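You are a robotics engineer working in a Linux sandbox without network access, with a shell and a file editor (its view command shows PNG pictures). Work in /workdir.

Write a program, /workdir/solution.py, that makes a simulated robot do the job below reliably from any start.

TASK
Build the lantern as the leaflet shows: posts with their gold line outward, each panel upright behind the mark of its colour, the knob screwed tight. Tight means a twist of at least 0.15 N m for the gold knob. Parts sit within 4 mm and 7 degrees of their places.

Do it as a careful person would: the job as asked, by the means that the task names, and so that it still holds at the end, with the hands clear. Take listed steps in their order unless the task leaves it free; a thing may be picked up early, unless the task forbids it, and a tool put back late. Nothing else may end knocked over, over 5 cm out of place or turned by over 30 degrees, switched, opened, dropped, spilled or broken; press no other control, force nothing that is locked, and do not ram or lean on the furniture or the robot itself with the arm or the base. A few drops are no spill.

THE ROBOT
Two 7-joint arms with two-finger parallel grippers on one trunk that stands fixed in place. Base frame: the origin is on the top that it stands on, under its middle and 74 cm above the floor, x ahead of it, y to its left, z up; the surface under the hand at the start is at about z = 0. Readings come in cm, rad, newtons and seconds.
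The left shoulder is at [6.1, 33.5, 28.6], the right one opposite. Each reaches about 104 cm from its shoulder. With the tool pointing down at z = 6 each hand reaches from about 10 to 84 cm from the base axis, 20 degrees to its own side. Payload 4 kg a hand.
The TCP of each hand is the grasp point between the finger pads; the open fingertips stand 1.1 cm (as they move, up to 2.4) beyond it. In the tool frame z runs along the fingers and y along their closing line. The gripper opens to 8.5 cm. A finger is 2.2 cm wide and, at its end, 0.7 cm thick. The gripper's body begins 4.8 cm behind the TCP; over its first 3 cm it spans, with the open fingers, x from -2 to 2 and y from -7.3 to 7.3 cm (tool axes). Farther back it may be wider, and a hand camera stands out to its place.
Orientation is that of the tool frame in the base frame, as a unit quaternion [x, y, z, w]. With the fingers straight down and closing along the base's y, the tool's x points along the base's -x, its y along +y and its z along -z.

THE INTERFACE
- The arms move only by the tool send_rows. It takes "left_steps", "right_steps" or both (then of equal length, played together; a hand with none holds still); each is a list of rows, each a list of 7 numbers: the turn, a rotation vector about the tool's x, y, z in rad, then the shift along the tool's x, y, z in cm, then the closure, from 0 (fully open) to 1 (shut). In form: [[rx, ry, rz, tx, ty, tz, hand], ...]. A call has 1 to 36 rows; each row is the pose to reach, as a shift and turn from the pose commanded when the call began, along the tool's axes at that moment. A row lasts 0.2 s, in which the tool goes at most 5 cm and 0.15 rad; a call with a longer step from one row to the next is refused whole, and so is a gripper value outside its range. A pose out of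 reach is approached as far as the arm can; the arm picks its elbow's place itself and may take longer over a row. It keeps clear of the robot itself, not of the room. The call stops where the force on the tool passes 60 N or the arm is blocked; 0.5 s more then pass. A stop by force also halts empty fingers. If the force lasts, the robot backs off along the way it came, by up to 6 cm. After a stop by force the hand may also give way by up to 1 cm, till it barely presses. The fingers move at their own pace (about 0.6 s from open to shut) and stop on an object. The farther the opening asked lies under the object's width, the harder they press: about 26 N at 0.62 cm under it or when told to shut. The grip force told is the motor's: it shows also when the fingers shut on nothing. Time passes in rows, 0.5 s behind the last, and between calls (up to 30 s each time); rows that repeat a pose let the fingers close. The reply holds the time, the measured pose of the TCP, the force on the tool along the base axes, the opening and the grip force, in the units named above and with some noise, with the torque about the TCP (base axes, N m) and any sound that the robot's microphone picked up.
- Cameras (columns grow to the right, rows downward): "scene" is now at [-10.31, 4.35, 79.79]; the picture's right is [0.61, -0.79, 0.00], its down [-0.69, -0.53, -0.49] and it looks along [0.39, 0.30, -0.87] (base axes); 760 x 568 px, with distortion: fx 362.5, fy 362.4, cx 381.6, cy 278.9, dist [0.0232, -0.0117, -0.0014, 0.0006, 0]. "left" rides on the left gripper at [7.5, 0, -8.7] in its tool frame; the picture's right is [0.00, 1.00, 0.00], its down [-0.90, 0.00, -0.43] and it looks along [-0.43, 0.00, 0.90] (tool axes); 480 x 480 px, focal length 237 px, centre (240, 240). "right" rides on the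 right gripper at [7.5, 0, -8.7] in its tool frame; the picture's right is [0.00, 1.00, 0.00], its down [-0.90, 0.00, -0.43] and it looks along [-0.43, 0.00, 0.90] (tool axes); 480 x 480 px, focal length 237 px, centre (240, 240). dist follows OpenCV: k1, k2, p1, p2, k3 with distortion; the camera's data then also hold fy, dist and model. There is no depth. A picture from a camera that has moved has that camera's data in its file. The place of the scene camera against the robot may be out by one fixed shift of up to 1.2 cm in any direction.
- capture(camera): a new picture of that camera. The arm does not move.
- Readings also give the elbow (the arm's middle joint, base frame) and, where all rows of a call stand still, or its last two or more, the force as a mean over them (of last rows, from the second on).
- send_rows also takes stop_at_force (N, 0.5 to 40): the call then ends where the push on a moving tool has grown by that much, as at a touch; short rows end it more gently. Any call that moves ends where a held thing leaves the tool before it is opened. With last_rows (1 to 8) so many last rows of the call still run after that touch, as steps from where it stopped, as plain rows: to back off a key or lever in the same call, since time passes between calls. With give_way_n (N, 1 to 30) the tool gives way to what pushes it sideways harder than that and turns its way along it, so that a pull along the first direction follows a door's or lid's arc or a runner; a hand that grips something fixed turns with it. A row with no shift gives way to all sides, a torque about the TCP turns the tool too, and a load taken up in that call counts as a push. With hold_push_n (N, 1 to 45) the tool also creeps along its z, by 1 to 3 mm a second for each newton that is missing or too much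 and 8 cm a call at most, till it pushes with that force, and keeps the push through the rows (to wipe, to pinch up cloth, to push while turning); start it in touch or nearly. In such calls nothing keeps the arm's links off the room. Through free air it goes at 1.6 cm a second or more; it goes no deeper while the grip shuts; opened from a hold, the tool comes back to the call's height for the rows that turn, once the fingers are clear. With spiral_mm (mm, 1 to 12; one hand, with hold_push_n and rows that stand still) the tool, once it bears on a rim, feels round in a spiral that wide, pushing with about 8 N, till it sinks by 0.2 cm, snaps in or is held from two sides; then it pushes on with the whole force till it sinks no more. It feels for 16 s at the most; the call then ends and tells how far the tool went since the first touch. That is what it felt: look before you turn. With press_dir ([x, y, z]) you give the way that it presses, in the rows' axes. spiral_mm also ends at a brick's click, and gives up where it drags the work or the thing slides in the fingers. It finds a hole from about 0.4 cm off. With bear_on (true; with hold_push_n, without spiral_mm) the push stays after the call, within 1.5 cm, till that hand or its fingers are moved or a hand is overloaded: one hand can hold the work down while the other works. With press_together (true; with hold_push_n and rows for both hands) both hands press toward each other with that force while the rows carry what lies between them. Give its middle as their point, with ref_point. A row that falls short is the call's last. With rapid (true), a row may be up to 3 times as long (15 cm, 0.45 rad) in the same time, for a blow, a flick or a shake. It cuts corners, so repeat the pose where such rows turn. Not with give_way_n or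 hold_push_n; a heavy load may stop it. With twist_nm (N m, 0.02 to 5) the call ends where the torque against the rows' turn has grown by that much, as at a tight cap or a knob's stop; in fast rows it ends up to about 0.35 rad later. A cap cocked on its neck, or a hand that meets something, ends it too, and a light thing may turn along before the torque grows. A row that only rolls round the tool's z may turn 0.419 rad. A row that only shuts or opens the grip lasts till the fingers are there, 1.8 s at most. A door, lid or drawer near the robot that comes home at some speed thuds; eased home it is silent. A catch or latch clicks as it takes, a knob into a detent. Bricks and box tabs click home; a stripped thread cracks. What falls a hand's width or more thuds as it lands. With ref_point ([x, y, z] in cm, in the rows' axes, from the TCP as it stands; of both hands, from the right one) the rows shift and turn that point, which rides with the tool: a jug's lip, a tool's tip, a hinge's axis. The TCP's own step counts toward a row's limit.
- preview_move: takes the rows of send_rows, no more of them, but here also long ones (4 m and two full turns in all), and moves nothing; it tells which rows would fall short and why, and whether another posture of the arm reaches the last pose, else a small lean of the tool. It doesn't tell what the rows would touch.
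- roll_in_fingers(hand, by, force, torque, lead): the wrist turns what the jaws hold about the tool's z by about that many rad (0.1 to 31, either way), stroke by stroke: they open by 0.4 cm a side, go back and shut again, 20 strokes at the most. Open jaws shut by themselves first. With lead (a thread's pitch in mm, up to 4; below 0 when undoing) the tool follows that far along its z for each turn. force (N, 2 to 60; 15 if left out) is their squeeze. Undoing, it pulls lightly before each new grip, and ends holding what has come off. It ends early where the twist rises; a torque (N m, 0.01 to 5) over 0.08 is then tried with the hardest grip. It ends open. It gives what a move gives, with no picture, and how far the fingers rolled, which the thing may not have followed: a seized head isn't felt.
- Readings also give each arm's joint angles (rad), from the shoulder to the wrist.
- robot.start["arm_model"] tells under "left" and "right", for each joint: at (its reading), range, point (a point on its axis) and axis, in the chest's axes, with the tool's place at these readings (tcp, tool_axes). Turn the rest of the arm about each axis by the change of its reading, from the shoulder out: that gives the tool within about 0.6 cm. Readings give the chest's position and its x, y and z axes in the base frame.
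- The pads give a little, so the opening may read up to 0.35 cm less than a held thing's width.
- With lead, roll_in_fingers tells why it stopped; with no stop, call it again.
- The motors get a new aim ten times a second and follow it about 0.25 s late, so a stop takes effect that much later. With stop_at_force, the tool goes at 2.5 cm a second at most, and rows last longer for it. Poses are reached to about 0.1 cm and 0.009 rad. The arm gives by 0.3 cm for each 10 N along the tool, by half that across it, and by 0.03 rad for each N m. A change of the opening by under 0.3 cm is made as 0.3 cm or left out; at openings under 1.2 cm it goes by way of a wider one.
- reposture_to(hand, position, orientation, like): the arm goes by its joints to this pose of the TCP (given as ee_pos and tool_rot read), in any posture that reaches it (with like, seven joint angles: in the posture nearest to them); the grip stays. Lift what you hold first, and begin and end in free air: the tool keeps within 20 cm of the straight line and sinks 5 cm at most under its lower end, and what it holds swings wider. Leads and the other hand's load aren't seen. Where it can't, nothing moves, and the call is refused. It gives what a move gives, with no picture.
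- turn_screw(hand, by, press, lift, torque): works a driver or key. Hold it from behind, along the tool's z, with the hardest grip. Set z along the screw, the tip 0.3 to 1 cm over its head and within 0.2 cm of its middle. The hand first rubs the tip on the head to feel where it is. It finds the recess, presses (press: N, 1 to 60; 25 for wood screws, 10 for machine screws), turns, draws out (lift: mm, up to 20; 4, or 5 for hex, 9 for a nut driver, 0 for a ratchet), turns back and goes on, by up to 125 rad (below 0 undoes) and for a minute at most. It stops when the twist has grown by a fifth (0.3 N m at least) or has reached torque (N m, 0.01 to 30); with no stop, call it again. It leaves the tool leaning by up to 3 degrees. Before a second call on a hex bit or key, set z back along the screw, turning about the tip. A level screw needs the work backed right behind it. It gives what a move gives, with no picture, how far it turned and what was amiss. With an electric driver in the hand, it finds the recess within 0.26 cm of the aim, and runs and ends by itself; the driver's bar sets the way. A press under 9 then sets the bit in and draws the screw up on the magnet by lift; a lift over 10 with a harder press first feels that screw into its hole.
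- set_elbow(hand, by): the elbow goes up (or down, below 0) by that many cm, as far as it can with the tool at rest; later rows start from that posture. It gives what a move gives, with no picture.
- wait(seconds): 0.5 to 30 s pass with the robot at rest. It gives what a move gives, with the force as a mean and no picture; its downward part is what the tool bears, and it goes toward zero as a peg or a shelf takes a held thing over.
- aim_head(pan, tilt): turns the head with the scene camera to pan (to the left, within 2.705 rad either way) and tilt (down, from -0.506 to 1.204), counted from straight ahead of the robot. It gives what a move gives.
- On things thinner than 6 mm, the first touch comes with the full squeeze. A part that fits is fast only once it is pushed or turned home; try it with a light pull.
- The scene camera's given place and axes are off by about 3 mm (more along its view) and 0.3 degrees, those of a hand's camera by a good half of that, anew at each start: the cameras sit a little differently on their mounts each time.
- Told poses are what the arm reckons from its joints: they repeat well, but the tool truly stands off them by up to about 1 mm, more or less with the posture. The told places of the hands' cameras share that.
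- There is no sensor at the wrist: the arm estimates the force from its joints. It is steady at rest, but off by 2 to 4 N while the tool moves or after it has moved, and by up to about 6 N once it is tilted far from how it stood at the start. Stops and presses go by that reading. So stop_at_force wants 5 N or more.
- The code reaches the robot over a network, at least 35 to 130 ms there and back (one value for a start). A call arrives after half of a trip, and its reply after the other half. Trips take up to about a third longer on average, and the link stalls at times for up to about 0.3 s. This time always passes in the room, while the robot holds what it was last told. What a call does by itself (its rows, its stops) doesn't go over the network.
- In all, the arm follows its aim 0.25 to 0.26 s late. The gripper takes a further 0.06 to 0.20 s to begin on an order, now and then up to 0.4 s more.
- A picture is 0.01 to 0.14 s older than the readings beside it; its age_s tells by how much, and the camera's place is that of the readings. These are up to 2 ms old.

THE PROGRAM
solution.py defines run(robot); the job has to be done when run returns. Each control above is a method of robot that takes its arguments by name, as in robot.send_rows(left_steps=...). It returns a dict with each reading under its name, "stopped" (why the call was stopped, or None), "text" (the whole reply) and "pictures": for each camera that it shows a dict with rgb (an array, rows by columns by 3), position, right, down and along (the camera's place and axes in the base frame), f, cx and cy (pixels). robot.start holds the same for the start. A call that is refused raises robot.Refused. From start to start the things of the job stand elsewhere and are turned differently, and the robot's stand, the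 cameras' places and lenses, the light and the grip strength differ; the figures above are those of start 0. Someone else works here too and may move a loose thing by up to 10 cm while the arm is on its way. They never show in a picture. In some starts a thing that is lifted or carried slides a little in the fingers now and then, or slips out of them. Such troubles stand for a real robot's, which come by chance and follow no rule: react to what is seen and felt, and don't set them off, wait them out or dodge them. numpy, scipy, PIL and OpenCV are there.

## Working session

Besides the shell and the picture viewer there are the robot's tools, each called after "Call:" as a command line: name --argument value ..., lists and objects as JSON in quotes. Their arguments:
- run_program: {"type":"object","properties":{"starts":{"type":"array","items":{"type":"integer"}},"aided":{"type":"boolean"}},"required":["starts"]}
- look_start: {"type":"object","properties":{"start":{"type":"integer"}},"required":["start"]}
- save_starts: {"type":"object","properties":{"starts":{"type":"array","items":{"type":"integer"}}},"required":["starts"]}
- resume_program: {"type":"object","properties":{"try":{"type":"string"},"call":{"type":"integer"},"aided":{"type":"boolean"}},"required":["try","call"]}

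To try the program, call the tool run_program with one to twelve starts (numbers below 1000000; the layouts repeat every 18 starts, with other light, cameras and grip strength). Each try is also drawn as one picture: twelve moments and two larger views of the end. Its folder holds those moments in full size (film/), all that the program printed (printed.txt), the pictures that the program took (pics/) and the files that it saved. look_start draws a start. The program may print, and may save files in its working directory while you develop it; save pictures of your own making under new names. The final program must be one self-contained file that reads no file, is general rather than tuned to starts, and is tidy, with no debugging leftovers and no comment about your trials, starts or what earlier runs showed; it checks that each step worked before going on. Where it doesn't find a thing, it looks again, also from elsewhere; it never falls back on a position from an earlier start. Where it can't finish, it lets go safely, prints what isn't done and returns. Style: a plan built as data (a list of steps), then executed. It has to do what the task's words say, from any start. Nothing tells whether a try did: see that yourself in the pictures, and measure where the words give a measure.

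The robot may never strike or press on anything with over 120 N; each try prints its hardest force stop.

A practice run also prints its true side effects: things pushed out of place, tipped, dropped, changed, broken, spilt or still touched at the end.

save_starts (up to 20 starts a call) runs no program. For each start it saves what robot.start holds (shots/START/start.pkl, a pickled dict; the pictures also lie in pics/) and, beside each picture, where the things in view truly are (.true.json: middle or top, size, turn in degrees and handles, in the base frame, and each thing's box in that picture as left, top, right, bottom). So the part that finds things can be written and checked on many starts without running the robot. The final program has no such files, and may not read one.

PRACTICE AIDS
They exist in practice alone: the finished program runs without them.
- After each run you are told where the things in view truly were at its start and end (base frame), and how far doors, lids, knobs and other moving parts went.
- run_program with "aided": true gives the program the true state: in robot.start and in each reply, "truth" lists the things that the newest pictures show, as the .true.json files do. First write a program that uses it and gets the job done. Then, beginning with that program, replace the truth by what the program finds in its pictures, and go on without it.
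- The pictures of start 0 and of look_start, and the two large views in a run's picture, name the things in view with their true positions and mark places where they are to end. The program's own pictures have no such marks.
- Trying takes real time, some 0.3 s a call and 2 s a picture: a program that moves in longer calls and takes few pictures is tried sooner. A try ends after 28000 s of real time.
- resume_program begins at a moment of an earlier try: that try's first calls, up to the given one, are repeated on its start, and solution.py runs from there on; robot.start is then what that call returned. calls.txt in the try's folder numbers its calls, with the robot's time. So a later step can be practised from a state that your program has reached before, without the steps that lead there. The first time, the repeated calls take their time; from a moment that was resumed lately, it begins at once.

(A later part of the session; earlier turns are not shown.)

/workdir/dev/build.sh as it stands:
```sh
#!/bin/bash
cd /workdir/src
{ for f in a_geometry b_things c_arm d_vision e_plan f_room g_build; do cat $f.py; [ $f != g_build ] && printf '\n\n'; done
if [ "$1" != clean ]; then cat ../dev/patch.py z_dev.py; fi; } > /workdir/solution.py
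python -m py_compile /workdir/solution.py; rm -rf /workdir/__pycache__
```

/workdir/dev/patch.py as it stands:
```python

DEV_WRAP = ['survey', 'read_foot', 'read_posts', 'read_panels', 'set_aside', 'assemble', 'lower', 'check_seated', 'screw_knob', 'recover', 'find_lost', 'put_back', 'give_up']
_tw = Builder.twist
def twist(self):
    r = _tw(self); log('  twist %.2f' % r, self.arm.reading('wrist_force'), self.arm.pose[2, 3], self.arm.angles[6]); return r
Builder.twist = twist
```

```bash
cd /workdir && cat src/g_build.py src/z_dev.py
```

```text
# ---------------------------------------------------------------- handling the parts

Load = namedtuple("Load", "part pose move home holder")
Fitting = namedtuple("Fitting", "kind colour seats catches drop")

POKES = [(0, 0)] + [(r * np.cos(a), r * np.sin(a)) for r, n in ((0.1, 4), (0.2, 8), (0.32, 10))
                    for a in np.arange(n) * 2 * np.pi / n]
RACK_DEPTH = 1.55
THREAD_PITCH_MM, TIGHT_NM = 1.0, 0.28


class Builder(Observer):
    """Takes the parts to their places."""

    def __init__(self, robot):
        super().__init__(robot)
        self.way_out = None
        self.variety = 0

    def moves(self, parts, places, handling, drop):
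        return choose_move(parts, places, handling, drop, self.space, self.variety)

    # ---- taking up

    def look_at(self, part):
        """Measures a part that is about to be gripped."""
        pictures = self.close_views([part])
        self.locate(part.holder or part, pictures)
        if part.kind == "post":
            fit(part, pictures, self.things, (0.2, 0.2, 0, 0, 0, 0.02), reaches=(3, 2, 1.5))
        if part.kind == "panel":
            slot = part.pose
            fit(part, pictures, self.things, (0.2, 0.05, 0, 0.04, 0, 0.005), reaches=(6, 4, 2, 1.5))
            part.move_to(slot @ shift((inv(slot) @ part.pose)[0, 3]))

    def approach(self, move):
        """Brings the open fingers round a part; gives up if it is no longer where the grip was planned for."""
        part, planned = move.part, move.part.pose
        ready = planned @ move.grasp @ shift(z=-BACK_OFF)
        self.travel(ready, self.chain.reach(ready, move.pick_angles))
        self.arm.grip(move.handling.opening)
        self.look_at(part)
        if part.shape.repeat == 0 and tilt(part.pose) < 0.1:
            part.move_to(shift(*part.place) @ spin(Z, heading(planned)))
        change = unscrew(inv(planned) @ part.pose)
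        if norm(change[:3]) > 0.8 or norm(change[3:]) > 0.1:
            return False
        self.way_out = ready
        self.arm.go(part.pose @ move.grasp, step=1.0, stop_at_force=15)
        return True

    def pinch(self, move):
        self.arm.grip(0)
        if abs(self.arm.width - move.handling.width) > 0.3:
            self.arm.grip(move.handling.opening)
            raise Trouble(f"the fingers did not close on the {move.part.kind} as expected")

    def take(self, move, drop):
        """Grips a part, lifts it and brings it over its goal."""
        part = move.part
        self.pinch(move)
        along_pads = unscrew(inv(self.arm.pose) @ part.pose @ move.grasp) * (1, 0, 1, 0, 1, 0)
        self.load = Load(part, screw(along_pads) @ inv(move.grasp), move, part.pose, part.holder)
        part.put_on(None)
        self.way_out = shift(z=move.handling.rise) @ self.arm.aim
        self.arm.go(shift(z=min(2.5, move.handling.rise / 2)) @ self.arm.aim, step=0.7)
        self.back_out()
        above = shift(z=drop) @ move.goal @ move.grasp
        self.travel(above, self.chain.reach(above, move.place_angles))

    def back_out(self):
        """Leaves a tight place by the way that the hand came."""
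        pose, self.way_out = self.way_out, None
        if pose is not None:
            self.arm.go(pose, step=2)

    # ---- setting down

    def measure_load(self):
        """Corrects where the held part sits in the fingers."""
        part, picture = self.load.part, self.picture(of_load=True)
        fit(part, [picture], [part], (0.05, 0.05, 0.3, 0.002, 0.002, 0.01), reaches=(8, 5, 3, 2, 1.5))
        self.load = self.load._replace(pose=inv(self.arm.pose) @ part.pose)

    def lower(self, goal, catches):
        """Brings the held part straight down to its seat, feeling for the way in where it catches."""
        self.measure_load()
        self.way_out = self.arm.aim
        height = deepest = max(catches, default=0) + 0.7
        middle, poke = np.zeros(2), 0
        stages = [stage for catch in catches for stage in ((catch + 0.5, 0.5), (catch - 0.5, 0.15))] + [(0.5, 0.5), (-0.3, 0.15)]
        while poke < len(POKES):
            line = shift(*(middle + POKES[poke])) @ goal @ inv(self.load.pose)
            self.arm.go(shift(z=height) @ line)
            any(self.arm.line(shift(z=level) @ line, step=step, stop_at_force=7) for level, step in stages if level < height - 0.05)
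            reached = (self.arm.pose @ self.load.pose)[2, 3] - goal[2, 3]
            if reached < 0.35:
                return
            self.arm.go(shift(z=reached + 0.5) @ line)
            self.measure_load()
            height = (self.arm.pose @ self.load.pose)[2, 3] - goal[2, 3]
            if reached < deepest - 0.3:
                middle, poke, deepest = middle + POKES[poke], 0, reached
            poke += 1
        raise Trouble(f"the {self.load.part.kind} does not go into its place")

    def hand_over(self, goal, holder):
        """Notes that the held part now stands at its goal."""
        load, self.load = self.load, None
        load.part.move_to(goal)
        load.part.put_on(holder)
        self.way_out = self.arm.aim @ shift(z=-BACK_OFF)

    def let_go(self, goal, holder=None):
        opening = self.load.move.handling.opening
        self.hand_over(goal, holder)
        self.arm.grip(opening)
        self.back_out()

    def check_seated(self, part):
        """Measures a part that has been let go against its seat."""
        pictures = self.close_views([part])
        self.locate(part.holder, pictures)
        seat = part.pose
        share = fit(part, pictures, self.things, (0.1, 0.1, 0.3, 0.02, 0.02, 0.03))
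        miss = unscrew(inv(seat) @ part.pose)
        if share < 0.3 or norm(miss[:3]) > 0.4 or norm(miss[3:]) > 7 * DEG:
            self.lose(part, [(seat, part.holder)])
            raise Trouble(f"the {part.kind} does not sit in its place")
        part.move_to(seat)

    def bare_spots(self, part, span):
        """Places on the bare table for a part, the roomiest and nearest first."""
        radius = norm(part.shape.solid.corners[:, :2], axis=1).max()
        grid = np.array([xy for xy in product(range(-70, 71, 2), repeat=2) if span[0] <= np.hypot(*xy) <= span[1]]) + self.chain.base
        rooms = cKDTree(self.space(part).points[:, :2]).query(grid)[0] - radius
        disc = np.concatenate([tube((0, 0, 0), (0, 0, 0), r)[:12] for r in (radius / 2, radius + 2.5)])
        points = disc + np.c_[grid, np.zeros(len(grid))][:, None]
        bare = norm(points[..., :2] - part.place[:2], axis=-1) < radius + 2.5
        for picture in self.overview:
            v, u, seen = picture.cells(points, picture.free)
            bare |= seen & (picture.maps[v, u, 0] > 0.5)
        costs = norm(grid - part.place[:2], axis=1) / 8 - np.minimum(rooms, 12)
        spots = []
        for i in np.argsort(costs):
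            if rooms[i] > 1 and bare[i].all() and all(norm(grid[i] - spot) > 6 for spot in spots):
                spots.append(grid[i])
        return spots

    def set_aside(self, part, span=(32, 55)):
        """Stands a part upright on a bare place within easy reach."""
        for _ in range(3):
            count = 1 if part.kind == "foot" else 12
            options = (self.moves([part], [turns(shift(*spot) @ spin(Z, heading(part.pose)), count)], REGRIPS[part.kind], 3)
                       for spot in self.bare_spots(part, span)[:6])
            move = next((moves[0] for moves in options if moves), None)
            if not move:
                raise NoWay(f"no grip takes the {part.kind} off its place")
            if self.approach(move):
                self.take(move, 3)
                self.lower(move.goal, [])
                self.let_go(move.goal)
                self.locate(part, self.close_views([part]))
                return
        raise Trouble(f"the {part.kind} keeps moving")

    def bring(self, fitting):
        """Takes the next loose part of a kind down into a free seat; gives the seat's pose."""
        foot = self.the("foot")
        parts = [part for part in self.all(fitting.kind) if part.holder is not foot and part.colour == fitting.colour]
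        taken = [inv(foot.pose) @ part.pose for part in foot.load if part.kind == fitting.kind]
        seats = [poses for poses, mark in zip(fitting.seats, self.marks)
                 if fitting.colour in (None, mark) and all(norm((poses[0] - pose)[:3, 3]) > 2 for pose in taken)]
        for _ in range(5):
            moves = self.moves(parts, [[foot.pose @ pose for pose in poses] for poses in seats], HANDLING[fitting.kind], fitting.drop)
            if not moves:
                self.set_aside(parts[0])
            elif self.approach(moves[0]):
                seat = inv(foot.pose) @ moves[0].goal
                self.take(moves[0], fitting.drop)
                self.locate(foot, self.close_views([foot]))
                if norm((foot.pose @ seat - moves[0].goal)[:3, 3]) > 1:
                    self.travel(shift(z=fitting.drop) @ foot.pose @ seat @ moves[0].grasp)
                    self.locate(foot, self.close_views([foot]))
                self.lower(foot.pose @ seat, fitting.catches)
                return foot.pose @ seat
        raise Trouble(f"the {fitting.kind} can't be taken up")

    # ---- the knob

    def twist(self):
        """The mean of some readings of the torque about the upright axis."""
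        readings = []
        for _ in range(5):
            self.arm.call("wait", self.arm.aim, seconds=0.5)
            readings.append(self.arm.reading("ft_torque")[2])
        return np.mean(readings)

    def run_down(self, knob, by):
        """Rolls the knob down its thread; tells whether it has met resistance."""
        met = self.arm.call("roll_in_fingers", None, hand=self.arm.side, by=by, force=15, lead=THREAD_PITCH_MM, torque=0.12)
        self.arm.closure = 1 - self.arm.opening / OPEN
        self.way_out = self.arm.aim @ shift(z=-BACK_OFF)
        knob.move_to(shift(z=max(KNOB_SEAT - knob.place[2], -self.arm.reply["fingers rolled"] * THREAD_PITCH_MM / 20 / np.pi)) @ knob.pose)
        return met

    def turn_tight(self, move):
        """Bears down on the knob, so that the lantern stays put, and turns until the measured twist is enough."""
        self.arm.grip(move.handling.opening)
        self.arm.go(self.arm.aim @ spin(Z, min(0, self.arm.angles[6] + 1.2)))
        idle = self.twist()
        self.pinch(move)
        tight = False
        for turn in [0] + [0.13] * 12:
            self.arm.rows([self.arm.aim @ spin(Z, turn * min(k / 4, 1)) for k in range(1, 7)], hold_push_n=9)
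            tight = self.twist() - idle > TIGHT_NM
            if tight:
                break
        self.arm.grip(move.handling.opening)
        return tight

    # ---- getting over troubles

    def lose(self, part, likely):
        """Notes that a part is no longer known to be anywhere, with the (pose, holder) pairs where it may be."""
        part.put_on(None)
        for thing in part.group:
            self.things.remove(thing)
        self.lost.append((part, likely))

    def put_back(self):
        load = self.load
        above = shift(z=load.move.handling.rise) @ load.home @ load.move.grasp
        self.travel(above, self.chain.reach(above, load.move.pick_angles))
        self.lower(load.home, [RACK_DEPTH] if load.holder else [])
        self.let_go(load.home, load.holder)

    def free_hand(self):
        """Gets the hand into free air with nothing in it."""
        if self.load and self.arm.width < self.load.move.handling.width - 0.3:
            load, self.load = self.load, None
            load.part.move_to(self.arm.pose @ load.pose)
            self.lose(load.part, [(load.move.goal, self.the("foot")), (load.home, load.holder)])
        self.back_out()
        if self.load:
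            self.put_back()

    def recover(self):
        self.variety += 1
        self.free_hand()
        if self.marks:
            self.look_again()

    def give_up(self):
        """Sets down whatever is still held, gently, and draws the hand back."""
        with suppress(Trouble):
            self.free_hand()
        with suppress(Trouble):
            if self.load:
                self.arm.line(shift(z=-(self.arm.aim @ self.load.pose)[2, 3]) @ self.arm.aim, step=0.3, stop_at_force=7)
                self.let_go(self.arm.pose @ self.load.pose)
            self.withdraw()

    # ---- steps

    def position_foot(self):
        """Moves the foot by its rod if it stands too near the arm or too far from it to build on."""
        foot = self.the("foot")
        if not 25 < norm(foot.place[:2] - self.chain.base) < 62:
            self.set_aside(foot, (27, 60))

    def assemble(self, fitting, number=1):
        """Sees to it that so many parts of a kind sit in their seats."""
        foot = self.the("foot")
        while sum(part.kind == fitting.kind and part.colour == fitting.colour for part in foot.load) < number:
            seat = self.bring(fitting)
            part = self.load.part
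            self.let_go(seat, foot)
            self.check_seated(part)

    def screw_knob(self, fitting):
        """Starts the knob on the rod's thread, runs it down and turns it tight."""
        foot, knob = self.the("foot"), self.the("knob")
        if knob.holder is foot:
            moves = self.moves([knob], [[knob.pose]], HANDLING["knob"], 1)
            if not (moves and self.approach(moves[0])):
                raise Trouble("the knob can't be reached")
            move = moves[0]
        else:
            seat = self.bring(fitting)
            move = self.load.move
            self.hand_over(seat, foot)
        if not any(self.run_down(knob, 4 * np.pi) for _ in range(6)):
            self.back_out()
            self.check_seated(knob)
            raise Trouble("the knob turns without getting tight")
        tight = self.turn_tight(move)
        self.back_out()
        knob.move_to(foot.pose @ shift(z=KNOB_SEAT))
        self.check_seated(knob)
        if not tight:
            raise Trouble("the knob is not tight yet")

    def withdraw(self):
        self.arm.go(shift(z=max(0, 34 - self.arm.aim[2, 3])) @ self.arm.aim)


# ---------------------------------------------------------------- the plan

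# Seats are in the foot's frame; catches are the heights above the seat where a part begins to enter.
LAMP = Fitting("lamp", None, [turns(shift(z=FOOT_TOP), 18)], [ROD_TOP - FOOT_TOP], 20)
POST = Fitting("post", None, [[corner @ shift(z=FOOT_TOP - TENON)] for corner in CORNERS], [TENON], 5)
RED_PANEL = Fitting("panel", "red", [turns(side @ shift(6.235, 0, FOOT_TOP) @ spin(Z, np.pi / 2), 2) for side in SIDES],
                    [12.2, CROWN_SEAT - FOOT_TOP], 14)
CREAM_PANEL = RED_PANEL._replace(colour="cream")
CROWN = Fitting("crown", None, [turns(shift(z=CROWN_SEAT), 6)], [ROD_TOP - CROWN_SEAT, 1.25], 9.5)
ROOF = Fitting("roof", None, [turns(shift(z=ROOF_SEAT), 6)], [ROD_TOP - ROOF_SEAT, 1.25], 7.5)
KNOB = Fitting("knob", None, [turns(shift(z=ROD_TOP), 12)], [], 3)

Step = namedtuple("Step", "name action arguments", defaults=[()])
PLAN = [
    Step("park the right arm", Builder.park_idle_arm),
    Step("find the parts", Builder.survey),
    Step("read the foot's marks", Builder.read_foot),
    Step("read the posts' gold lines", Builder.read_posts),
    Step("read the panels' colours", Builder.read_panels),
    Step("have the foot within easy reach", Builder.position_foot),
    Step("put the lamp over the rod", Builder.assemble, [LAMP]),
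    *(Step(f"set post {n}", Builder.assemble, [POST, n]) for n in range(1, 7)),
    *(Step(f"slide in red panel {n}", Builder.assemble, [RED_PANEL, n]) for n in range(1, 4)),
    *(Step(f"slide in cream panel {n}", Builder.assemble, [CREAM_PANEL, n]) for n in range(1, 4)),
    Step("put on the crown", Builder.assemble, [CROWN]),
    Step("put on the roof", Builder.assemble, [ROOF]),
    Step("screw the knob tight", Builder.screw_knob, [KNOB]),
    Step("take the hand clear", Builder.withdraw),
]
TRIES = 5


def carry_out(builder, step):
    """Does one step, getting over its troubles; tells whether it worked."""
    for attempt in range(TRIES):
        try:
            if attempt:
                builder.recover()
            step.action(builder, *step.arguments)
            builder.variety = 0
            return True
        except Trouble as trouble:
            print(f"{step.name}: {trouble}")
    return False


def run(robot):
    builder = Builder(robot)
    for index, step in enumerate(PLAN):
        if not carry_out(builder, step):
            builder.give_up()
            print("Not done:", "; ".join(rest.name for rest in PLAN[index:]))
            return
    print("The lantern is built.")

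# ======== dev logging
import pickle, traceback, time
np.set_printoptions(precision=3, suppress=True, linewidth=200)
_log = open('log.txt', 'w'); _pics = []; _truth = {}; _J = []
def log(*a): print(*a, file=_log, flush=True)
def _f(v, n=2): return '[' + ' '.join(('%.' + str(n) + 'f') % x for x in v) + ']'
_call = Arm.call; _n = [0]; _verbose = [False]
def call(self, control, aim, **kw):
    t0 = time.time()
    try:
        return _call(self, control, aim, **kw)
    finally:
        r = self.reply; _n[0] += 1
        extra = [l for l in r['text'].split('\n') if not l.startswith(('left', 'right', 'chest', 'head', 'time'))]
        extra = ['TOUCH' if 'changed by as much' in e else e for e in extra]
        if _verbose[0] or extra:
            log('   #%d' % _n[0], control[:4], 't%.0f' % r['time_s'], _f(self.pose[:3, 3]), 'e', _f((self.pose - aim)[:3, 3]) if aim is not None else '', 'F', _f(self.reading('wrist_force'), 0), 'w', self.width, *extra)
Arm.call = call
Job = Builder
_picture = Job.picture
def picture(self, *a, **k):
    cap = self.robot.capture; got = {}
    class R:
        def capture(s, **kw):
            got.update(cap(**kw)); return got
    real, self.robot = self.robot, R()
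    try: p = _picture(self, *a, **k)
    finally: self.robot = real
    _n[0] += 1
    d = dict(got['pictures']['left']); d['rgb'] = cv2.imencode('.png', d['rgb'])[1]
    p.index = len(_pics); p.truth = got.get('truth') or []
    _pics.append(dict(data=d, tool=self.arm.pose, width=self.arm.opening, truth=p.truth, mount=self.mount.copy(), call=_n[0],
        things=[(t.kind, t.pose, self.things.index(t.holder) if t.holder else -1, t.colour) for t in self.things], load=self.load and self.things.index(self.load.part)))
    return p
Job.picture = picture
def _err(thing, pictures):
    c = [t for p in pictures[-1:] for t in p.truth if t['name'].endswith(thing.kind)]
    if not c: return ''
    mid = moved(thing.pose, thing.shape.solid.middle)
    t = min(c, key=lambda t: norm(mid - t['centre']))
    rep = np.degrees(thing.shape.repeat) or 1e-9
    return 'TRUE-est %s yaw %.1f tilt %s' % (_f(t['centre'] - mid), (t['yaw'] - np.degrees(heading(thing.pose)) + rep / 2) % rep - rep / 2, t['tilt'])
_fit = fit; _quiet = [False]
def fit(thing, pictures, *a, **kw):
    before = thing.pose
    share = _fit(thing, pictures, *a, **kw)
    d = unscrew(inv(before) @ thing.pose)
    if not _quiet[0]: log('  fit', thing.kind, [p.index for p in pictures][-3:], 'share %.2f' % share, 'd', _f(d[:3]), _f(d[3:] * 1000, 0), 'z %.2f' % thing.place[2], _err(thing, pictures))
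    return share
_agreement = agreement
def agreement(*a):
    r = _agreement(*a)
    if r < 0.55: log('  agree', a[0].kind, '%.2f' % r)
    return r
_search = search
def search(*a):
    r = _search(*a); log('  search', a[0].kind, '%.2f' % r[0], _f(r[1][:3, 3], 1)); return r
_choose = choose_move
def choose_move(*a, **kw):
    t0 = time.process_time(); r = _choose(*a, **kw)
    log(' moves', a[0][0].kind, ['%.1f@%d' % (m.cost, round(np.degrees(np.arcsin(-m.grasp[2, 0])))) for m in r], 'q', *[_f(q) for m in r[:1] for q in (m.pick_angles, m.place_angles)], '%.1fs' % (time.process_time() - t0))
    return r
def _wrap(name, verbose=False):
    f = getattr(Job, name)
    def g(self, *a, **kw):
        log(name.upper(), '#%d' % _n[0], *[x if isinstance(x, str) else x.kind for x in a if isinstance(x, (str, Thing, Fitting))]); _J[:] = [self]
        old, _verbose[0] = _verbose[0], verbose
        try: return f(self, *a, **kw)
        except Trouble as e:
            log('  TROUBLE', name, e); raise
        finally: _verbose[0] = old
    setattr(Job, name, g)
_gl = Job.facing
def facing(self, *a):
    _quiet[0] = True; r = _gl(self, *a); _quiet[0] = False; print('%.2f' % r, end=' ', file=_log); return r
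Job.facing = facing
for _name in DEV_WRAP: _wrap(_name.rstrip('!'), _name.endswith('!'))
PLAN = [s._replace(action=getattr(Job, s.action.__name__)) for s in PLAN]
_run = run
def run(robot):
    t0 = time.time()
    try: _run(robot)
    except Exception:
        log(traceback.format_exc()); print(traceback.format_exc()[-400:])
    log('END mount', _J and _J[0].mount, 'cpu %.0f wall %.0f' % (time.process_time(), time.time() - t0))
    pickle.dump(_pics, open('pics.pkl', 'wb'))
```

```bash
cd /workdir && sed -i 's/spin(Z, min(0, self.arm.angles\[6\] + 1.2))/spin(Z, min(0, -1.2 - self.arm.angles[6]))/' src/g_build.py && dev/build.sh && grep -n "1.2 - self" solution.py
```

```text
1326:        self.arm.go(self.arm.aim @ spin(Z, min(0, -1.2 - self.arm.angles[6])))
```

Call:
run_program --starts '[0,9,12,7]' --aided true

```text
start 0: the program ran to its end; ended at 324 s after 129 calls; force stops 0; side effects: none; picture: runs/020_start0/film.png
truly, at the start (base frame, cm): lantern foot middle [24.7, 40.3, 9.9], turned 29.0 degrees; lantern lamp middle [7.3, 44.2, 2.4], turned -159.0 degrees; lantern post middle [2.8, 71.4, 7.6], turned 165.0 degrees; red lantern panel middle [2.8, 19.5, 6.0], turned -82.0 degrees; lantern post middle [1.4, 66.1, 7.6], turned 165.0 degrees; cream lantern panel middle [3.9, 11.2, 6.0], turned -82.0 degrees; lantern post middle [0.0, 60.8, 7.6], turned 165.0 degrees; red lantern panel middle [6.8, 20.0, 6.0], turned -82.0 degrees; lantern post middle [7.7, 70.2, 7.6], turned 165.0 degrees; cream lantern panel middle [7.9, 11.7, 6.0], turned -82.0 degrees; lantern post middle [6.3, 64.8, 7.6], turned 165.0 degrees; red lantern panel middle [10.7, 20.6, 6.0], turned -82.0 degrees; lantern post middle [4.9, 59.5, 7.6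], turned 165.0 degrees; cream lantern panel middle [11.9, 12.2, 6.0], turned -82.0 degrees; lantern crown middle [25.6, 69.9, 1.4], turned 143.0 degrees; lantern roof middle [28.6, 12.2, 2.3], turned 1.0 degrees
truly, at the end (base frame, cm): lantern foot middle [24.7, 40.3, 9.9], turned 29.0 degrees; lantern lamp middle [7.3, 44.2, 2.4], turned -159.0 degrees; lantern post middle [2.8, 71.4, 7.6], turned 165.0 degrees; red lantern panel middle [2.8, 19.5, 6.0], turned -82.0 degrees; lantern post middle [1.4, 66.1, 7.6], turned 165.0 degrees; cream lantern panel middle [3.9, 11.2, 6.0], turned -82.0 degrees; lantern post middle [0.0, 60.8, 7.6], turned 165.0 degrees; red lantern panel middle [6.8, 20.0, 6.0], turned -82.0 degrees; lantern post middle [7.7, 70.2, 7.6], turned 165.0 degrees; cream lantern panel middle [7.9, 11.7, 6.0], turned -82.0 degrees; lantern post middle [6.3, 64.8, 7.6], turned 165.0 degrees; red lantern panel middle [10.7, 20.6, 6.0], turned -82.0 degrees; lantern post middle [4.9, 59.5, 7.6], turned 165.0 degrees; cream lantern panel middle [11.9, 12.2, 6.0], turned -82.0 degrees; lantern crown middle [25.6, 69.9, 1.4], turned 143.0 degrees; lantern roof middle [28.6, 12.2, 2.3], turned 1.0 degrees
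read the panels' colours: red and cream can't be told apart
read the panels' colours: red and cream can't be told apart
read the panels' colours: red and cream can't be told apart
read the panels' colours: red and cream can't be told apart
read the panels' colours: red and cream can't be told apart
Not done: read the panels' colours; have the foot within easy reach; put the lamp over the rod; set post 1; set post 2; set post 3; set post 4; set post 5; set post 6; slide in red panel 1; slide in red panel 2; slide in red panel 3; slide in cream panel 1; slide in cream panel 2; slide in cream panel 3; put on the crown; put on the roof; screw the knob tight; take the hand clear

start 9: the program ran to its end; ended at 944 s after 498 calls; force stops 0; side effects: none; picture: runs/020_start9/film.png
truly, at the start (base frame, cm): lantern foot middle [68.6, 61.6, 9.9], turned -23.0 degrees; lantern lamp middle [55.3, 48.0, 2.4], turned 17.0 degrees; lantern post middle [58.6, 85.4, 7.6], turned 143.0 degrees; red lantern panel middle [27.3, 53.1, 6.0], turned -97.0 degrees; lantern post middle [55.3, 80.9, 7.6], turned 143.0 degrees; cream lantern panel middle [26.3, 44.8, 6.0], turned -97.0 degrees; lantern post middle [52.0, 76.5, 7.6], turned 143.0 degrees; red lantern panel middle [31.3, 52.6, 6.0], turned -97.0 degrees; lantern post middle [62.6, 82.4, 7.6], turned 143.0 degrees; cream lantern panel middle [30.3, 44.3, 6.0], turned -97.0 degrees; lantern post middle [59.3, 78.0, 7.6], turned 143.0 degrees; red lantern panel middle [35.3, 52.1, 6.0], turned -97.0 degrees; lantern post middle [56.0, 73.6, 7.6], turned 143.0 degrees; cream lantern panel middle [34.2, 43.8, 6.0], turned -97.0 degrees; lantern crown middle [82.7, 85.0, 1.4], turned 16.0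 degrees; lantern roof middle [42.6, 26.4, 2.3], turned 30.0 degrees
truly, at the end (base frame, cm): lantern foot middle [26.0, 11.0, 9.9], turned -23.0 degrees; lantern lamp middle [26.0, 11.0, 4.4], turned -86.0 degrees; lantern post middle [26.9, 4.0, 7.4], turned -83.0 degrees; red lantern panel middle [27.3, 53.1, 6.0], turned -97.0 degrees; lantern post middle [55.2, 80.9, 7.6], turned 143.0 degrees; cream lantern panel middle [26.3, 44.8, 6.0], turned -97.0 degrees; lantern post middle [51.9, 76.5, 7.6], turned 143.0 degrees; red lantern panel middle [31.3, 52.6, 6.0], turned -97.0 degrees; lantern post middle [62.5, 82.4, 7.6], turned 139.0 degrees; cream lantern panel middle [30.3, 44.3, 6.0], turned -97.0 degrees; lantern post middle [32.5, 8.2, 7.4], turned -23.0 degrees; red lantern panel middle [35.3, 52.1, 6.0], turned -97.0 degrees; lantern post middle [55.9, 73.6, 7.6], turned 143.0 degrees; cream lantern panel middle [34.2, 43.8, 6.0], turned -97.0 degrees; lantern crown middle [82.7, 85.0, 1.4], turned 16.0 degrees; lantern roof middle [42.6, 26.4, 2.3], turned 30.0 degrees
have the foot within easy reach: there is no clear way for the arm
have the foot within easy reach: there is no clear way for the arm
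set post 1: there is no clear way for the arm
set post 1: there is no clear way for the arm
set post 3: there is no clear way for the arm
set post 3: there is no clear way for the arm
set post 3: there is no clear way for the arm
set post 3: there is no clear way for the arm
set post 3: there is no clear way for the arm
Not done: set post 3; set post 4; set post 5; set post 6; slide in red panel 1; slide in red panel 2; slide in red panel 3; slide in cream panel 1; slide in cream panel 2; slide in cream panel 3; put on the crown; put on the roof; screw the knob tight; take the hand clear

start 12: the program ran to its end; ended at 514 s after 216 calls; force stops 0; side effects: none; picture: runs/020_start12/film.png
truly, at the start (base frame, cm): lantern foot middle [48.2, 48.4, 9.9], turned 132.0 degrees; lantern lamp middle [41.4, 62.0, 2.4], turned -155.0 degrees; lantern post middle [57.5, 84.8, 7.6], turned 151.0 degrees; red lantern panel middle [21.2, 48.7, 6.0], turned -128.0 degrees; lantern post middle [54.8, 79.9, 7.6], turned 151.0 degrees; lantern post middle [52.2, 75.1, 7.6], turned 151.0 degrees; red lantern panel middle [24.4, 46.3, 6.0], turned -128.0 degrees; lantern post middle [61.9, 82.4, 7.6], turned 151.0 degrees; cream lantern panel middle [19.3, 39.6, 6.0], turned -128.0 degrees; lantern post middle [59.2, 77.5, 7.6], turned 151.0 degrees; red lantern panel middle [27.6, 43.8, 6.0], turned -128.0 degrees; lantern post middle [56.6, 72.7, 7.6], turned 151.0 degrees; cream lantern panel middle [22.4, 37.2, 6.0], turned -128.0 degrees; lantern crown middle [66.1, 60.8, 1.4], turned -47.0 degrees; lantern roof middle [36.0, 29.6, 2.3], turned -120.0 degrees; gold knob middle [33.7, 55.1, 1.3], turned -138.0 degrees
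truly, at the end (base frame, cm): lantern foot middle [48.2, 48.4, 9.9], turned 132.0 degrees; lantern lamp middle [48.2, 48.5, 4.4], turned 178.0 degrees; lantern post middle [46.7, 58.3, 0.9], turned 94.0 degrees; red lantern panel middle [21.2, 48.7, 6.0], turned -128.0 degrees; lantern post middle [54.8, 79.9, 7.6], turned 151.0 degrees; lantern post middle [52.2, 75.1, 7.6], turned 151.0 degrees; red lantern panel middle [24.4, 46.3, 6.0], turned -128.0 degrees; lantern post middle [61.9, 82.4, 7.6], turned 151.0 degrees; cream lantern panel middle [19.3, 39.6, 6.0], turned -128.0 degrees; lantern post middle [41.4, 47.0, 7.4], turned -168.0 degrees; red lantern panel middle [27.6, 43.8, 6.0], turned -128.0 degrees; lantern post middle [56.6, 72.7, 7.6], turned 151.0 degrees; cream lantern panel middle [22.4, 37.2, 6.0], turned -128.0 degrees; lantern crown middle [66.1, 60.8, 1.4], turned -47.0 degrees; lantern roof middle [36.0, 29.6, 2.3], turned -120.0 degrees; gold knob middle [33.7, 55.1, 1.3], turned -138.0 degrees
set post 2: the part slipped out of the fingers
set post 2: the post is lost
set post 2: the post is lost
set post 2: the post is lost
set post 2: the post is lost
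Not done: set post 2; set post 3; set post 4; set post 5; set post 6; slide in red panel 1; slide in red panel 2; slide in red panel 3; slide in cream panel 1; slide in cream panel 2; slide in cream panel 3; put on the crown; put on the roof; screw the knob tight; take the hand clear

start 7: the program ran to its end; ended at 244 s after 108 calls; force stops 0; side effects: none; picture: runs/020_start7/film.png
truly, at the start (base frame, cm): lantern foot middle [55.2, 49.8, 9.9], turned 70.0 degrees; lantern lamp middle [67.5, 87.1, 2.4], turned 173.0 degrees; lantern post middle [61.4, 82.3, 7.6], turned 136.0 degrees; red lantern panel middle [27.2, 57.8, 6.0], turned -136.0 degrees; lantern post middle [57.5, 78.4, 7.6], turned 136.0 degrees; cream lantern panel middle [21.2, 52.0, 6.0], turned -136.0 degrees; lantern post middle [53.7, 74.4, 7.6], turned 136.0 degrees; red lantern panel middle [30.0, 55.0, 6.0], turned -136.0 degrees; lantern post middle [64.9, 78.8, 7.6], turned 136.0 degrees; cream lantern panel middle [24.0, 49.1, 6.0], turned -136.0 degrees; lantern post middle [61.1, 74.9, 7.6], turned 136.0 degrees; red lantern panel middle [32.8, 52.1, 6.0], turned -136.0 degrees; lantern post middle [57.3, 70.9, 7.6], turned 136.0 degrees; cream lantern panel middle [26.8, 46.2, 6.0], turned -136.0 degrees; lantern crown middle [74.1, 67.4, 1.4], turned -126.0 degrees; lantern roof middle [34.1, 28.4, 2.3], turned -53.0 degrees
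truly, at the end (base frame, cm): lantern foot middle [55.2, 49.8, 9.9], turned 70.0 degrees; lantern lamp middle [67.5, 87.1, 2.4], turned 173.0 degrees; lantern post middle [61.4, 82.3, 7.6], turned 136.0 degrees; lantern post middle [57.5, 78.4, 7.6], turned 136.0 degrees; lantern post middle [53.7, 74.4, 7.6], turned 136.0 degrees; red lantern panel middle [30.0, 55.0, 6.0], turned -136.0 degrees; lantern post middle [64.9, 78.8, 7.6], turned 136.0 degrees; cream lantern panel middle [24.0, 49.1, 6.0], turned -136.0 degrees; lantern post middle [61.1, 74.9, 7.6], turned 136.0 degrees; red lantern panel middle [32.8, 52.1, 6.0], turned -136.0 degrees; lantern post middle [57.3, 70.9, 7.6], turned 136.0 degrees; cream lantern panel middle [26.8, 46.2, 6.0], turned -136.0 degrees; lantern crown middle [74.1, 67.4, 1.4], turned -126.0 degrees; lantern roof middle [34.1, 28.4, 2.3], turned -53.0 degrees; gold knob middle [44.8, 65.8, 1.7], turned -103.0 degrees; lantern carton middle [50.8, 2.3, 6.0], turned -132.0 degrees
put the lamp over the rod: no grip takes the lamp off its place
put the lamp over the rod: no grip takes the lamp off its place
put the lamp over the rod: no grip takes the lamp off its place
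put the lamp over the rod: no grip takes the lamp off its place
put the lamp over the rod: no grip takes the lamp off its place
Not done: put the lamp over the rod; set post 1; set post 2; set post 3; set post 4; set post 5; set post 6; slide in red panel 1; slide in red panel 2; slide in red panel 3; slide in cream panel 1; slide in cream panel 2; slide in cream panel 3; put on the crown; put on the roof; screw the knob tight; take the hand clear
```

```bash
cd /workdir && for s in 0 9 12 7; do tail -1 runs/020_start$s/log.txt; done; cat runs/020_start0/log.txt | head -60
```

```text
END mount [ 0.067  0.018  0.01  -0.    -0.003 -0.001] cpu 25 wall 130
END mount [ 0.057 -0.076 -0.087  0.002 -0.     0.002] cpu 84 wall 384
END mount [ 0.026  0.082 -0.415 -0.001  0.005  0.002] cpu 46 wall 210
END mount [-0.14   0.091 -0.058  0.     0.001  0.001] cpu 46 wall 128
SURVEY #2
  search leaflet 0.80 [48.3 40.6 0.0]
  fit leaflet [4, 5, 6] share 0.34 d [-0.81 1.10 0.00] [0 0 7] z 0.00 
  search roof 0.87 [28.9 12.3 0.0]
  fit roof [4, 5, 6] share 0.80 d [-0.27 0.01 0.00] [0 0 -8] z 0.00 TRUE-est [-0.04 -0.10 0.00] yaw 0.0 tilt 0
  search foot 0.63 [24.9 40.0 0.0]
  fit foot [4, 5, 6] share 0.77 d [-0.17 0.37 0.00] [0 0 121] z 0.00 TRUE-est [0.08 -0.03 0.05] yaw -0.4 tilt 0
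  search crown 0.95 [25.7 70.0 0.0]
  fit crown [4, 5, 6] share 0.77 d [-0.18 -0.02 0.00] [0 0 79] z 0.00 TRUE-est [0.10 -0.05 0.00] yaw -0.2 tilt 0
  search post rack 0.57 [51.7 0.1 0.0]
  fit post rack [4, 5, 6] share 0.46 d [-0.21 0.23 0.00] [0 0 -21] z 0.00 
  search carton 0.74 [54.6 -1.6 0.0]
  fit carton [4, 5, 6] share 0.47 d [-0.77 -0.44 0.00] [0 0 41] z 0.00 
  search panel rack 0.78 [3.9 65.4 0.0]
  fit panel rack [4, 5, 6] share 0.28 d [0.20 -0.08 0.00] [0 0 -25] z 0.00 
  search lamp 0.68 [7.3 43.9 0.0]
  fit lamp [4, 5, 6] share 0.89 d [-0.09 0.28 0.00] [0 0 -8] z 0.00 TRUE-est [0.13 0.01 0.00] yaw -0.0 tilt 0
  search knob 0.79 [5.2 50.2 0.0]
  fit knob [4, 5, 6] share 0.74 d [0.03 0.13 0.00] [0 0 -1] z 0.00 
READ_FOOT #20
  fit foot [10, 11, 12] share 0.89 d [0.06 -0.03 0.00] [0 0 -2] z 0.00 TRUE-est [0.01 -0.03 0.05] yaw -0.3 tilt 0
  fit foot [10, 11, 12] share 0.89 d [0.00 -0.01 0.00] [0 0 1] z 0.00 TRUE-est [0.01 -0.02 0.05] yaw -0.4 tilt 0
READ_POSTS #33
  fit post rack [13] share 0.53 d [0.12 0.03 0.00] [0 0 -9] z 0.00 
  agree post rack 0.34
0.25 0.25 0.25 0.25 0.25 0.25 0.44 0.37 0.41 0.35 0.51 0.40 READ_PANELS #37
  fit panel rack [14, 15] share 0.28 d [0.16 0.07 0.00] [0 0 3] z 0.00 
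  search panel rack 0.66 [4.4 65.6 0.0]
  fit panel rack [14, 15] share 0.33 d [0.25 -0.14 0.00] [0 0 14] z 0.00 
  fit panel rack [14, 15] share 0.34 d [-0.02 0.00 0.00] [0 0 0] z 0.00 
  TROUBLE read_panels red and cream can't be told apart
RECOVER #44
  fit roof [20, 21, 22] share 0.87 d [-0.05 -0.04 0.00] [0 0 0] z 0.00 TRUE-est [0.01 -0.06 0.00] yaw 0.0 tilt 0
  fit foot [20, 21, 22] share 0.82 d [-0.03 -0.04 0.00] [0 0 3] z 0.00 TRUE-est [0.01 0.03 0.05] yaw -0.5 tilt 0
  fit crown [20, 21, 22] share 0.84 d [0.03 -0.07 0.00] [0 0 1] z 0.00 TRUE-est [0.05 -0.00 0.00] yaw -0.3 tilt 0
  fit post rack [20, 21, 22] share 0.57 d [-0.26 -0.01 0.00] [0 0 8] z 0.00 
  agree post rack 0.45
  fit panel rack [20, 21, 22] share 0.65 d [0.08 -0.23 0.00] [0 0 -35] z 0.00 
  fit lamp [20, 21, 22] share 0.94 d [0.09 -0.05 0.00] [0 0 -1] z 0.00 TRUE-est [0.04 0.06 0.00] yaw 0.0 tilt 0
  fit knob [20, 21, 22] share 0.76 d [0.04 -0.01 0.00] [0 0 1] z 0.00 
READ_PANELS #59
  fit panel rack [23, 24] share 0.51 d [-0.05 -0.03 0.00] [0 0 -4] z 0.00 
  agree panel rack 0.36
  TROUBLE read_panels red and cream can't be told apart
RECOVER #65
  fit roof [29, 30, 31] share 0.87 d [0.01 0.00 0.00] [0 0 -2] z 0.00 TRUE-est [-0.00 -0.06 0.00] yaw 0.1 tilt 0
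  fit foot [29, 30, 31] share 0.81 d [-0.00 0.02 0.00] [0 0 -0] z 0.00 TRUE-est [0.02 0.01 0.05] yaw -0.5 tilt 0
  fit crown [29, 30, 31] share 0.86 d [-0.01 0.01 0.00] [0 0 -0] z 0.00 TRUE-est [0.06 -0.01 0.00] yaw -0.3 tilt 0
  fit post rack [29, 30, 31] share 0.53 d [0.00 0.03 0.00] [0 0 2] z 0.00 
  agree post rack 0.45
  fit panel rack [29, 30, 31] share 0.61 d [0.05 0.03 0.00] [0 0 3] z 0.00 
  fit lamp [29, 30, 31] share 0.91 d [-0.01 0.02 0.00] [0 0 -1] z 0.00 TRUE-est [0.05 0.04 0.00] yaw -0.0 tilt 0
  fit knob [29, 30, 31] share 0.70 d [0.01 0.00 0.00] [0 0 0] z 0.00 
READ_PANELS #80
  fit panel rack [32, 33] share 0.46 d [-0.04 0.01 0.00] [0 0 -2] z 0.00 
  agree panel rack 0.37
  TROUBLE read_panels red and cream can't be told apart
RECOVER #86
  fit roof [38, 39, 40] share 0.87 d [-0.01 -0.01 0.00] [0 0 1] z 0.00 TRUE-est [0.01 -0.05 0.00] yaw 0.0 tilt 0
  fit foot [38, 39, 40] share 0.83 d [0.01 -0.00 0.00] [0 0 -0] z 0.00 TRUE-est [0.01 0.01 0.05] yaw -0.5 tilt 0
```

```bash
cd /workdir && cat dev/env.py dev/t7.py dev/mont.py
```

```text
import pickle, glob, json, time, sys
for f in ['a_geometry','b_things','c_arm','d_vision','e_plan','f_room','g_build']: exec(compile(open(f'/workdir/src/{f}.py').read(), f, 'exec'))
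np.set_printoptions(precision=3, suppress=True, linewidth=170)
def tool_of(r, side='left'):
    T = shift(*r[side+'_ee_pos']); T[:3,:3] = Rotation.from_quat(r[side+'_tool_rot']).as_matrix(); return T
def survey(run):
    V = pickle.load(open(glob.glob(f'/workdir/runs/{run}/views.pkl')[0],'rb')); mount = np.zeros(6)
    truth = {}
    for p, r, t in V:
        for x in t or []: truth[(x['name'], tuple(x['centre']))] = x
    return [Picture(p, tool_of(r), r['left_gripper_width'], mount) for p, r, t in V], list(truth.values())
def true_thing(t):
    kind = t['name'].split()[-1]
    P = shift(t['centre'][0], t['centre'][1], t['foot_top_z'][0]) @ spin(Z, t['yaw']*DEG)
    if kind == 'post': P = P @ shift(0.16)
    if kind == 'knob' and t['tilt'] > 45: P = P @ shift(0, 1.65, 1.33) @ spin(X, np.pi/2)
    th = Thing(kind, P); th.colour = t['name'].split()[0]; return th
def overlay(pic, things, around=None, sc=2, crop=None):
    im = cv2.resize(np.clip(pic.rgb,0,255).astype(np.uint8), None, fx=sc, fy=sc, interpolation=cv2.INTER_CUBIC)
    if things:
        pt, n, px, f = find_edges(pic, things, around or things, 1.5)
        for a, b, ok in zip(pic.pixels(pt), px, f):
            cv2.circle(im, tuple(((a+.5)*sc).astype(int)), 1, (0,255,0) if ok and norm(a-b)<.8 else (255,0,255), -1)
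    if crop is not None:
        c, h = ((pic.pixels(crop[0])+.5)*sc).astype(int), int(crop[1]*sc)
        im = np.pad(im, ((h,h),(h,h),(0,0))); c = np.clip(c, 0, 480*sc); im = im[c[1]:c[1]+2*h, c[0]:c[0]+2*h]
    return im
def save(name, ims, cols):
    h = max(i.shape[0] for i in ims); w = max(i.shape[1] for i in ims); rows = (len(ims) + cols - 1) // cols
    M = np.zeros((rows * h, cols * w, 3), np.uint8)
    for k, i in enumerate(ims): M[k // cols * h:k // cols * h + i.shape[0], k % cols * w:k % cols * w + i.shape[1]] = i
    cv2.imwrite('/workdir/dev/'+name, M[..., ::-1])
def load_run(run):
    D = pickle.load(open(glob.glob(f'/workdir/runs/{run}*/pics.pkl')[0], 'rb'))
    return D
def pic_of(D, i, mount=None):
    d = D[i]; data = dict(d['data']); data['rgb'] = cv2.imdecode(data['rgb'], 1)
    p = Picture(data, d['tool'], d['width'], d['mount'].copy() if mount is None else mount); p.truth = d['truth']; p.index = i
    return p
def things_of(D, i):
    T = [Thing(k, P) for k, P, h, c in D[i]['things']]
    for t, (k, P, h, c) in zip(T, D[i]['things']):
        t.colour = c
        if h >= 0: t.put_on(T[h])
    return T
class Fake:
    def __init__(s, n): s.start = pickle.load(open(f'/workdir/shots/{n}/start.pkl', 'rb'))
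def fake_job(n):
    job = Builder(Fake(n)); idle = job.idle
    pose = shift(z=36 - idle.aim[2, 3]) @ idle.aim; out = pose[:2, 3] - idle.chain.base
    pose = shift(*(out * (27 / norm(out) - 1))) @ pose
    q = idle.angles
    for t in np.linspace(0, 1, 10): q = idle.chain.exact(shift(*(pose[:3,3]-idle.aim[:3,3])*t) @ idle.aim, q)
    idle.reply = dict(idle.reply); idle.reply['right_joint angles'] = q; idle.reply['right_ee_pos'] = pose[:3, 3]
    return job
exec(open('/workdir/dev/env.py').read())
exec(compile(open('/workdir/src/e_plan.py').read(),'e_plan','exec'))
keep=pickle.load(open('/workdir/dev/keep.pkl','rb'))
def layout(s):
    T={}
    for f in glob.glob(f'/workdir/shots/{s}/pics/*.true.json'):
        for t in json.load(open(f))['things']: T[(t['name'],tuple(t['centre']))]=t
    th=[true_thing(t) for t in T.values()]
    for k,r in (('post','post rack'),('panel','panel rack')):
        c=[t for t in th if t.kind==k]
        P=shift(*np.mean([t.place for t in c],0)[:2])@spin(Z,heading(c[0].pose)); th.append(Thing(r,P))
    if s in keep: th+=[Thing(k,p) for k,p in keep[s] if k=='leaflet' or (k in('knob','carton') and k not in [t.kind for t in th])]
    return th
for s in map(int,sys.argv[1:]):
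    st=pickle.load(open(f'/workdir/shots/{s}/start.pkl','rb')); ch=Chain(st,'left'); th=layout(s)
    fixed=np.r_[tube((6,33,0),(6,33,33),5.2),tube((0,0,0),(-16,0,75),4.5),box((-11,9),8,(0,15)).skin(2),tube((24,-13,34),(24,-13,70),9)]
    foot=[t for t in th if t.kind=='foot'][0]; t0=time.time()
    def ends(parts, places, entry, built):
        M=choose_move(parts,places,entry,lambda p: Space(ch,fixed,[t for t in th if t is not p]+built))
        lean=lambda g: int(round(np.degrees(np.arcsin(-g[2,0]))))
        return ' '.join('%.0f@%d'%(m.cost,lean(m.grasp)) for m in M)+' X'*(len(parts)-len(M))
    F=foot.pose; of=lambda k:[t for t in th if t.kind==k]
    out=['lamp '+ends(of('lamp'),[[F@shift(z=2)@spin(Z,a) for a in np.arange(0,360,20)*DEG]],20,[])]
    built=[Thing('lamp',F@shift(z=2))]; th=[t for t in th if t.kind!='lamp']
    out.append('posts '+ends(of('post'),[[F@c@shift(z=.6)] for c in CORNERS],15.5,built))
    built+=[Thing('post',F@c@shift(z=.6)) for c in CORNERS]; th=[t for t in th if t.kind!='post']
    out.append('panels '+ends(of('panel'),[[F@c@shift(6.235,0,2)@spin(Z,a) for a in (np.pi/2,-np.pi/2)] for c in SIDES],14.5,built))
    th=[t for t in th if t.kind!='panel']
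    out.append('crown '+ends(of('crown'),[[F@shift(z=CROWN_SEAT)@spin(Z,k*SIXTH) for k in range(6)]],9.5,built))
    out.append('roof '+ends(of('roof'),[[F@shift(z=CROWN_SEAT+.8)@spin(Z,k*SIXTH) for k in range(6)]],8.5,built))
    print(s,'r=%.0f'%norm(foot.place[:2]-ch.base),'%.0fs'%(time.time()-t0),' | '.join(out),flush=True)
import sys, cv2, numpy as np
out=sys.argv[1]; cols=int(sys.argv[2]); sc=float(sys.argv[3]); fs=sys.argv[4:]
ims=[cv2.resize(cv2.imread(f),None,fx=sc,fy=sc,interpolation=cv2.INTER_CUBIC if sc>1 else cv2.INTER_AREA) for f in fs]
h=max(i.shape[0] for i in ims); w=max(i.shape[1] for i in ims)
rows=(len(ims)+cols-1)//cols
M=np.zeros((rows*h,cols*w,3),np.uint8)
for k,(i,f) in enumerate(zip(ims,fs)):
    cv2.putText(i,f[-30:],(3,12),cv2.FONT_HERSHEY_SIMPLEX,0.4,(0,255,255),1)
    M[k//cols*h:k//cols*h+i.shape[0],k%cols*w:k%cols*w+i.shape[1]]=i
cv2.imwrite(out,M)
```

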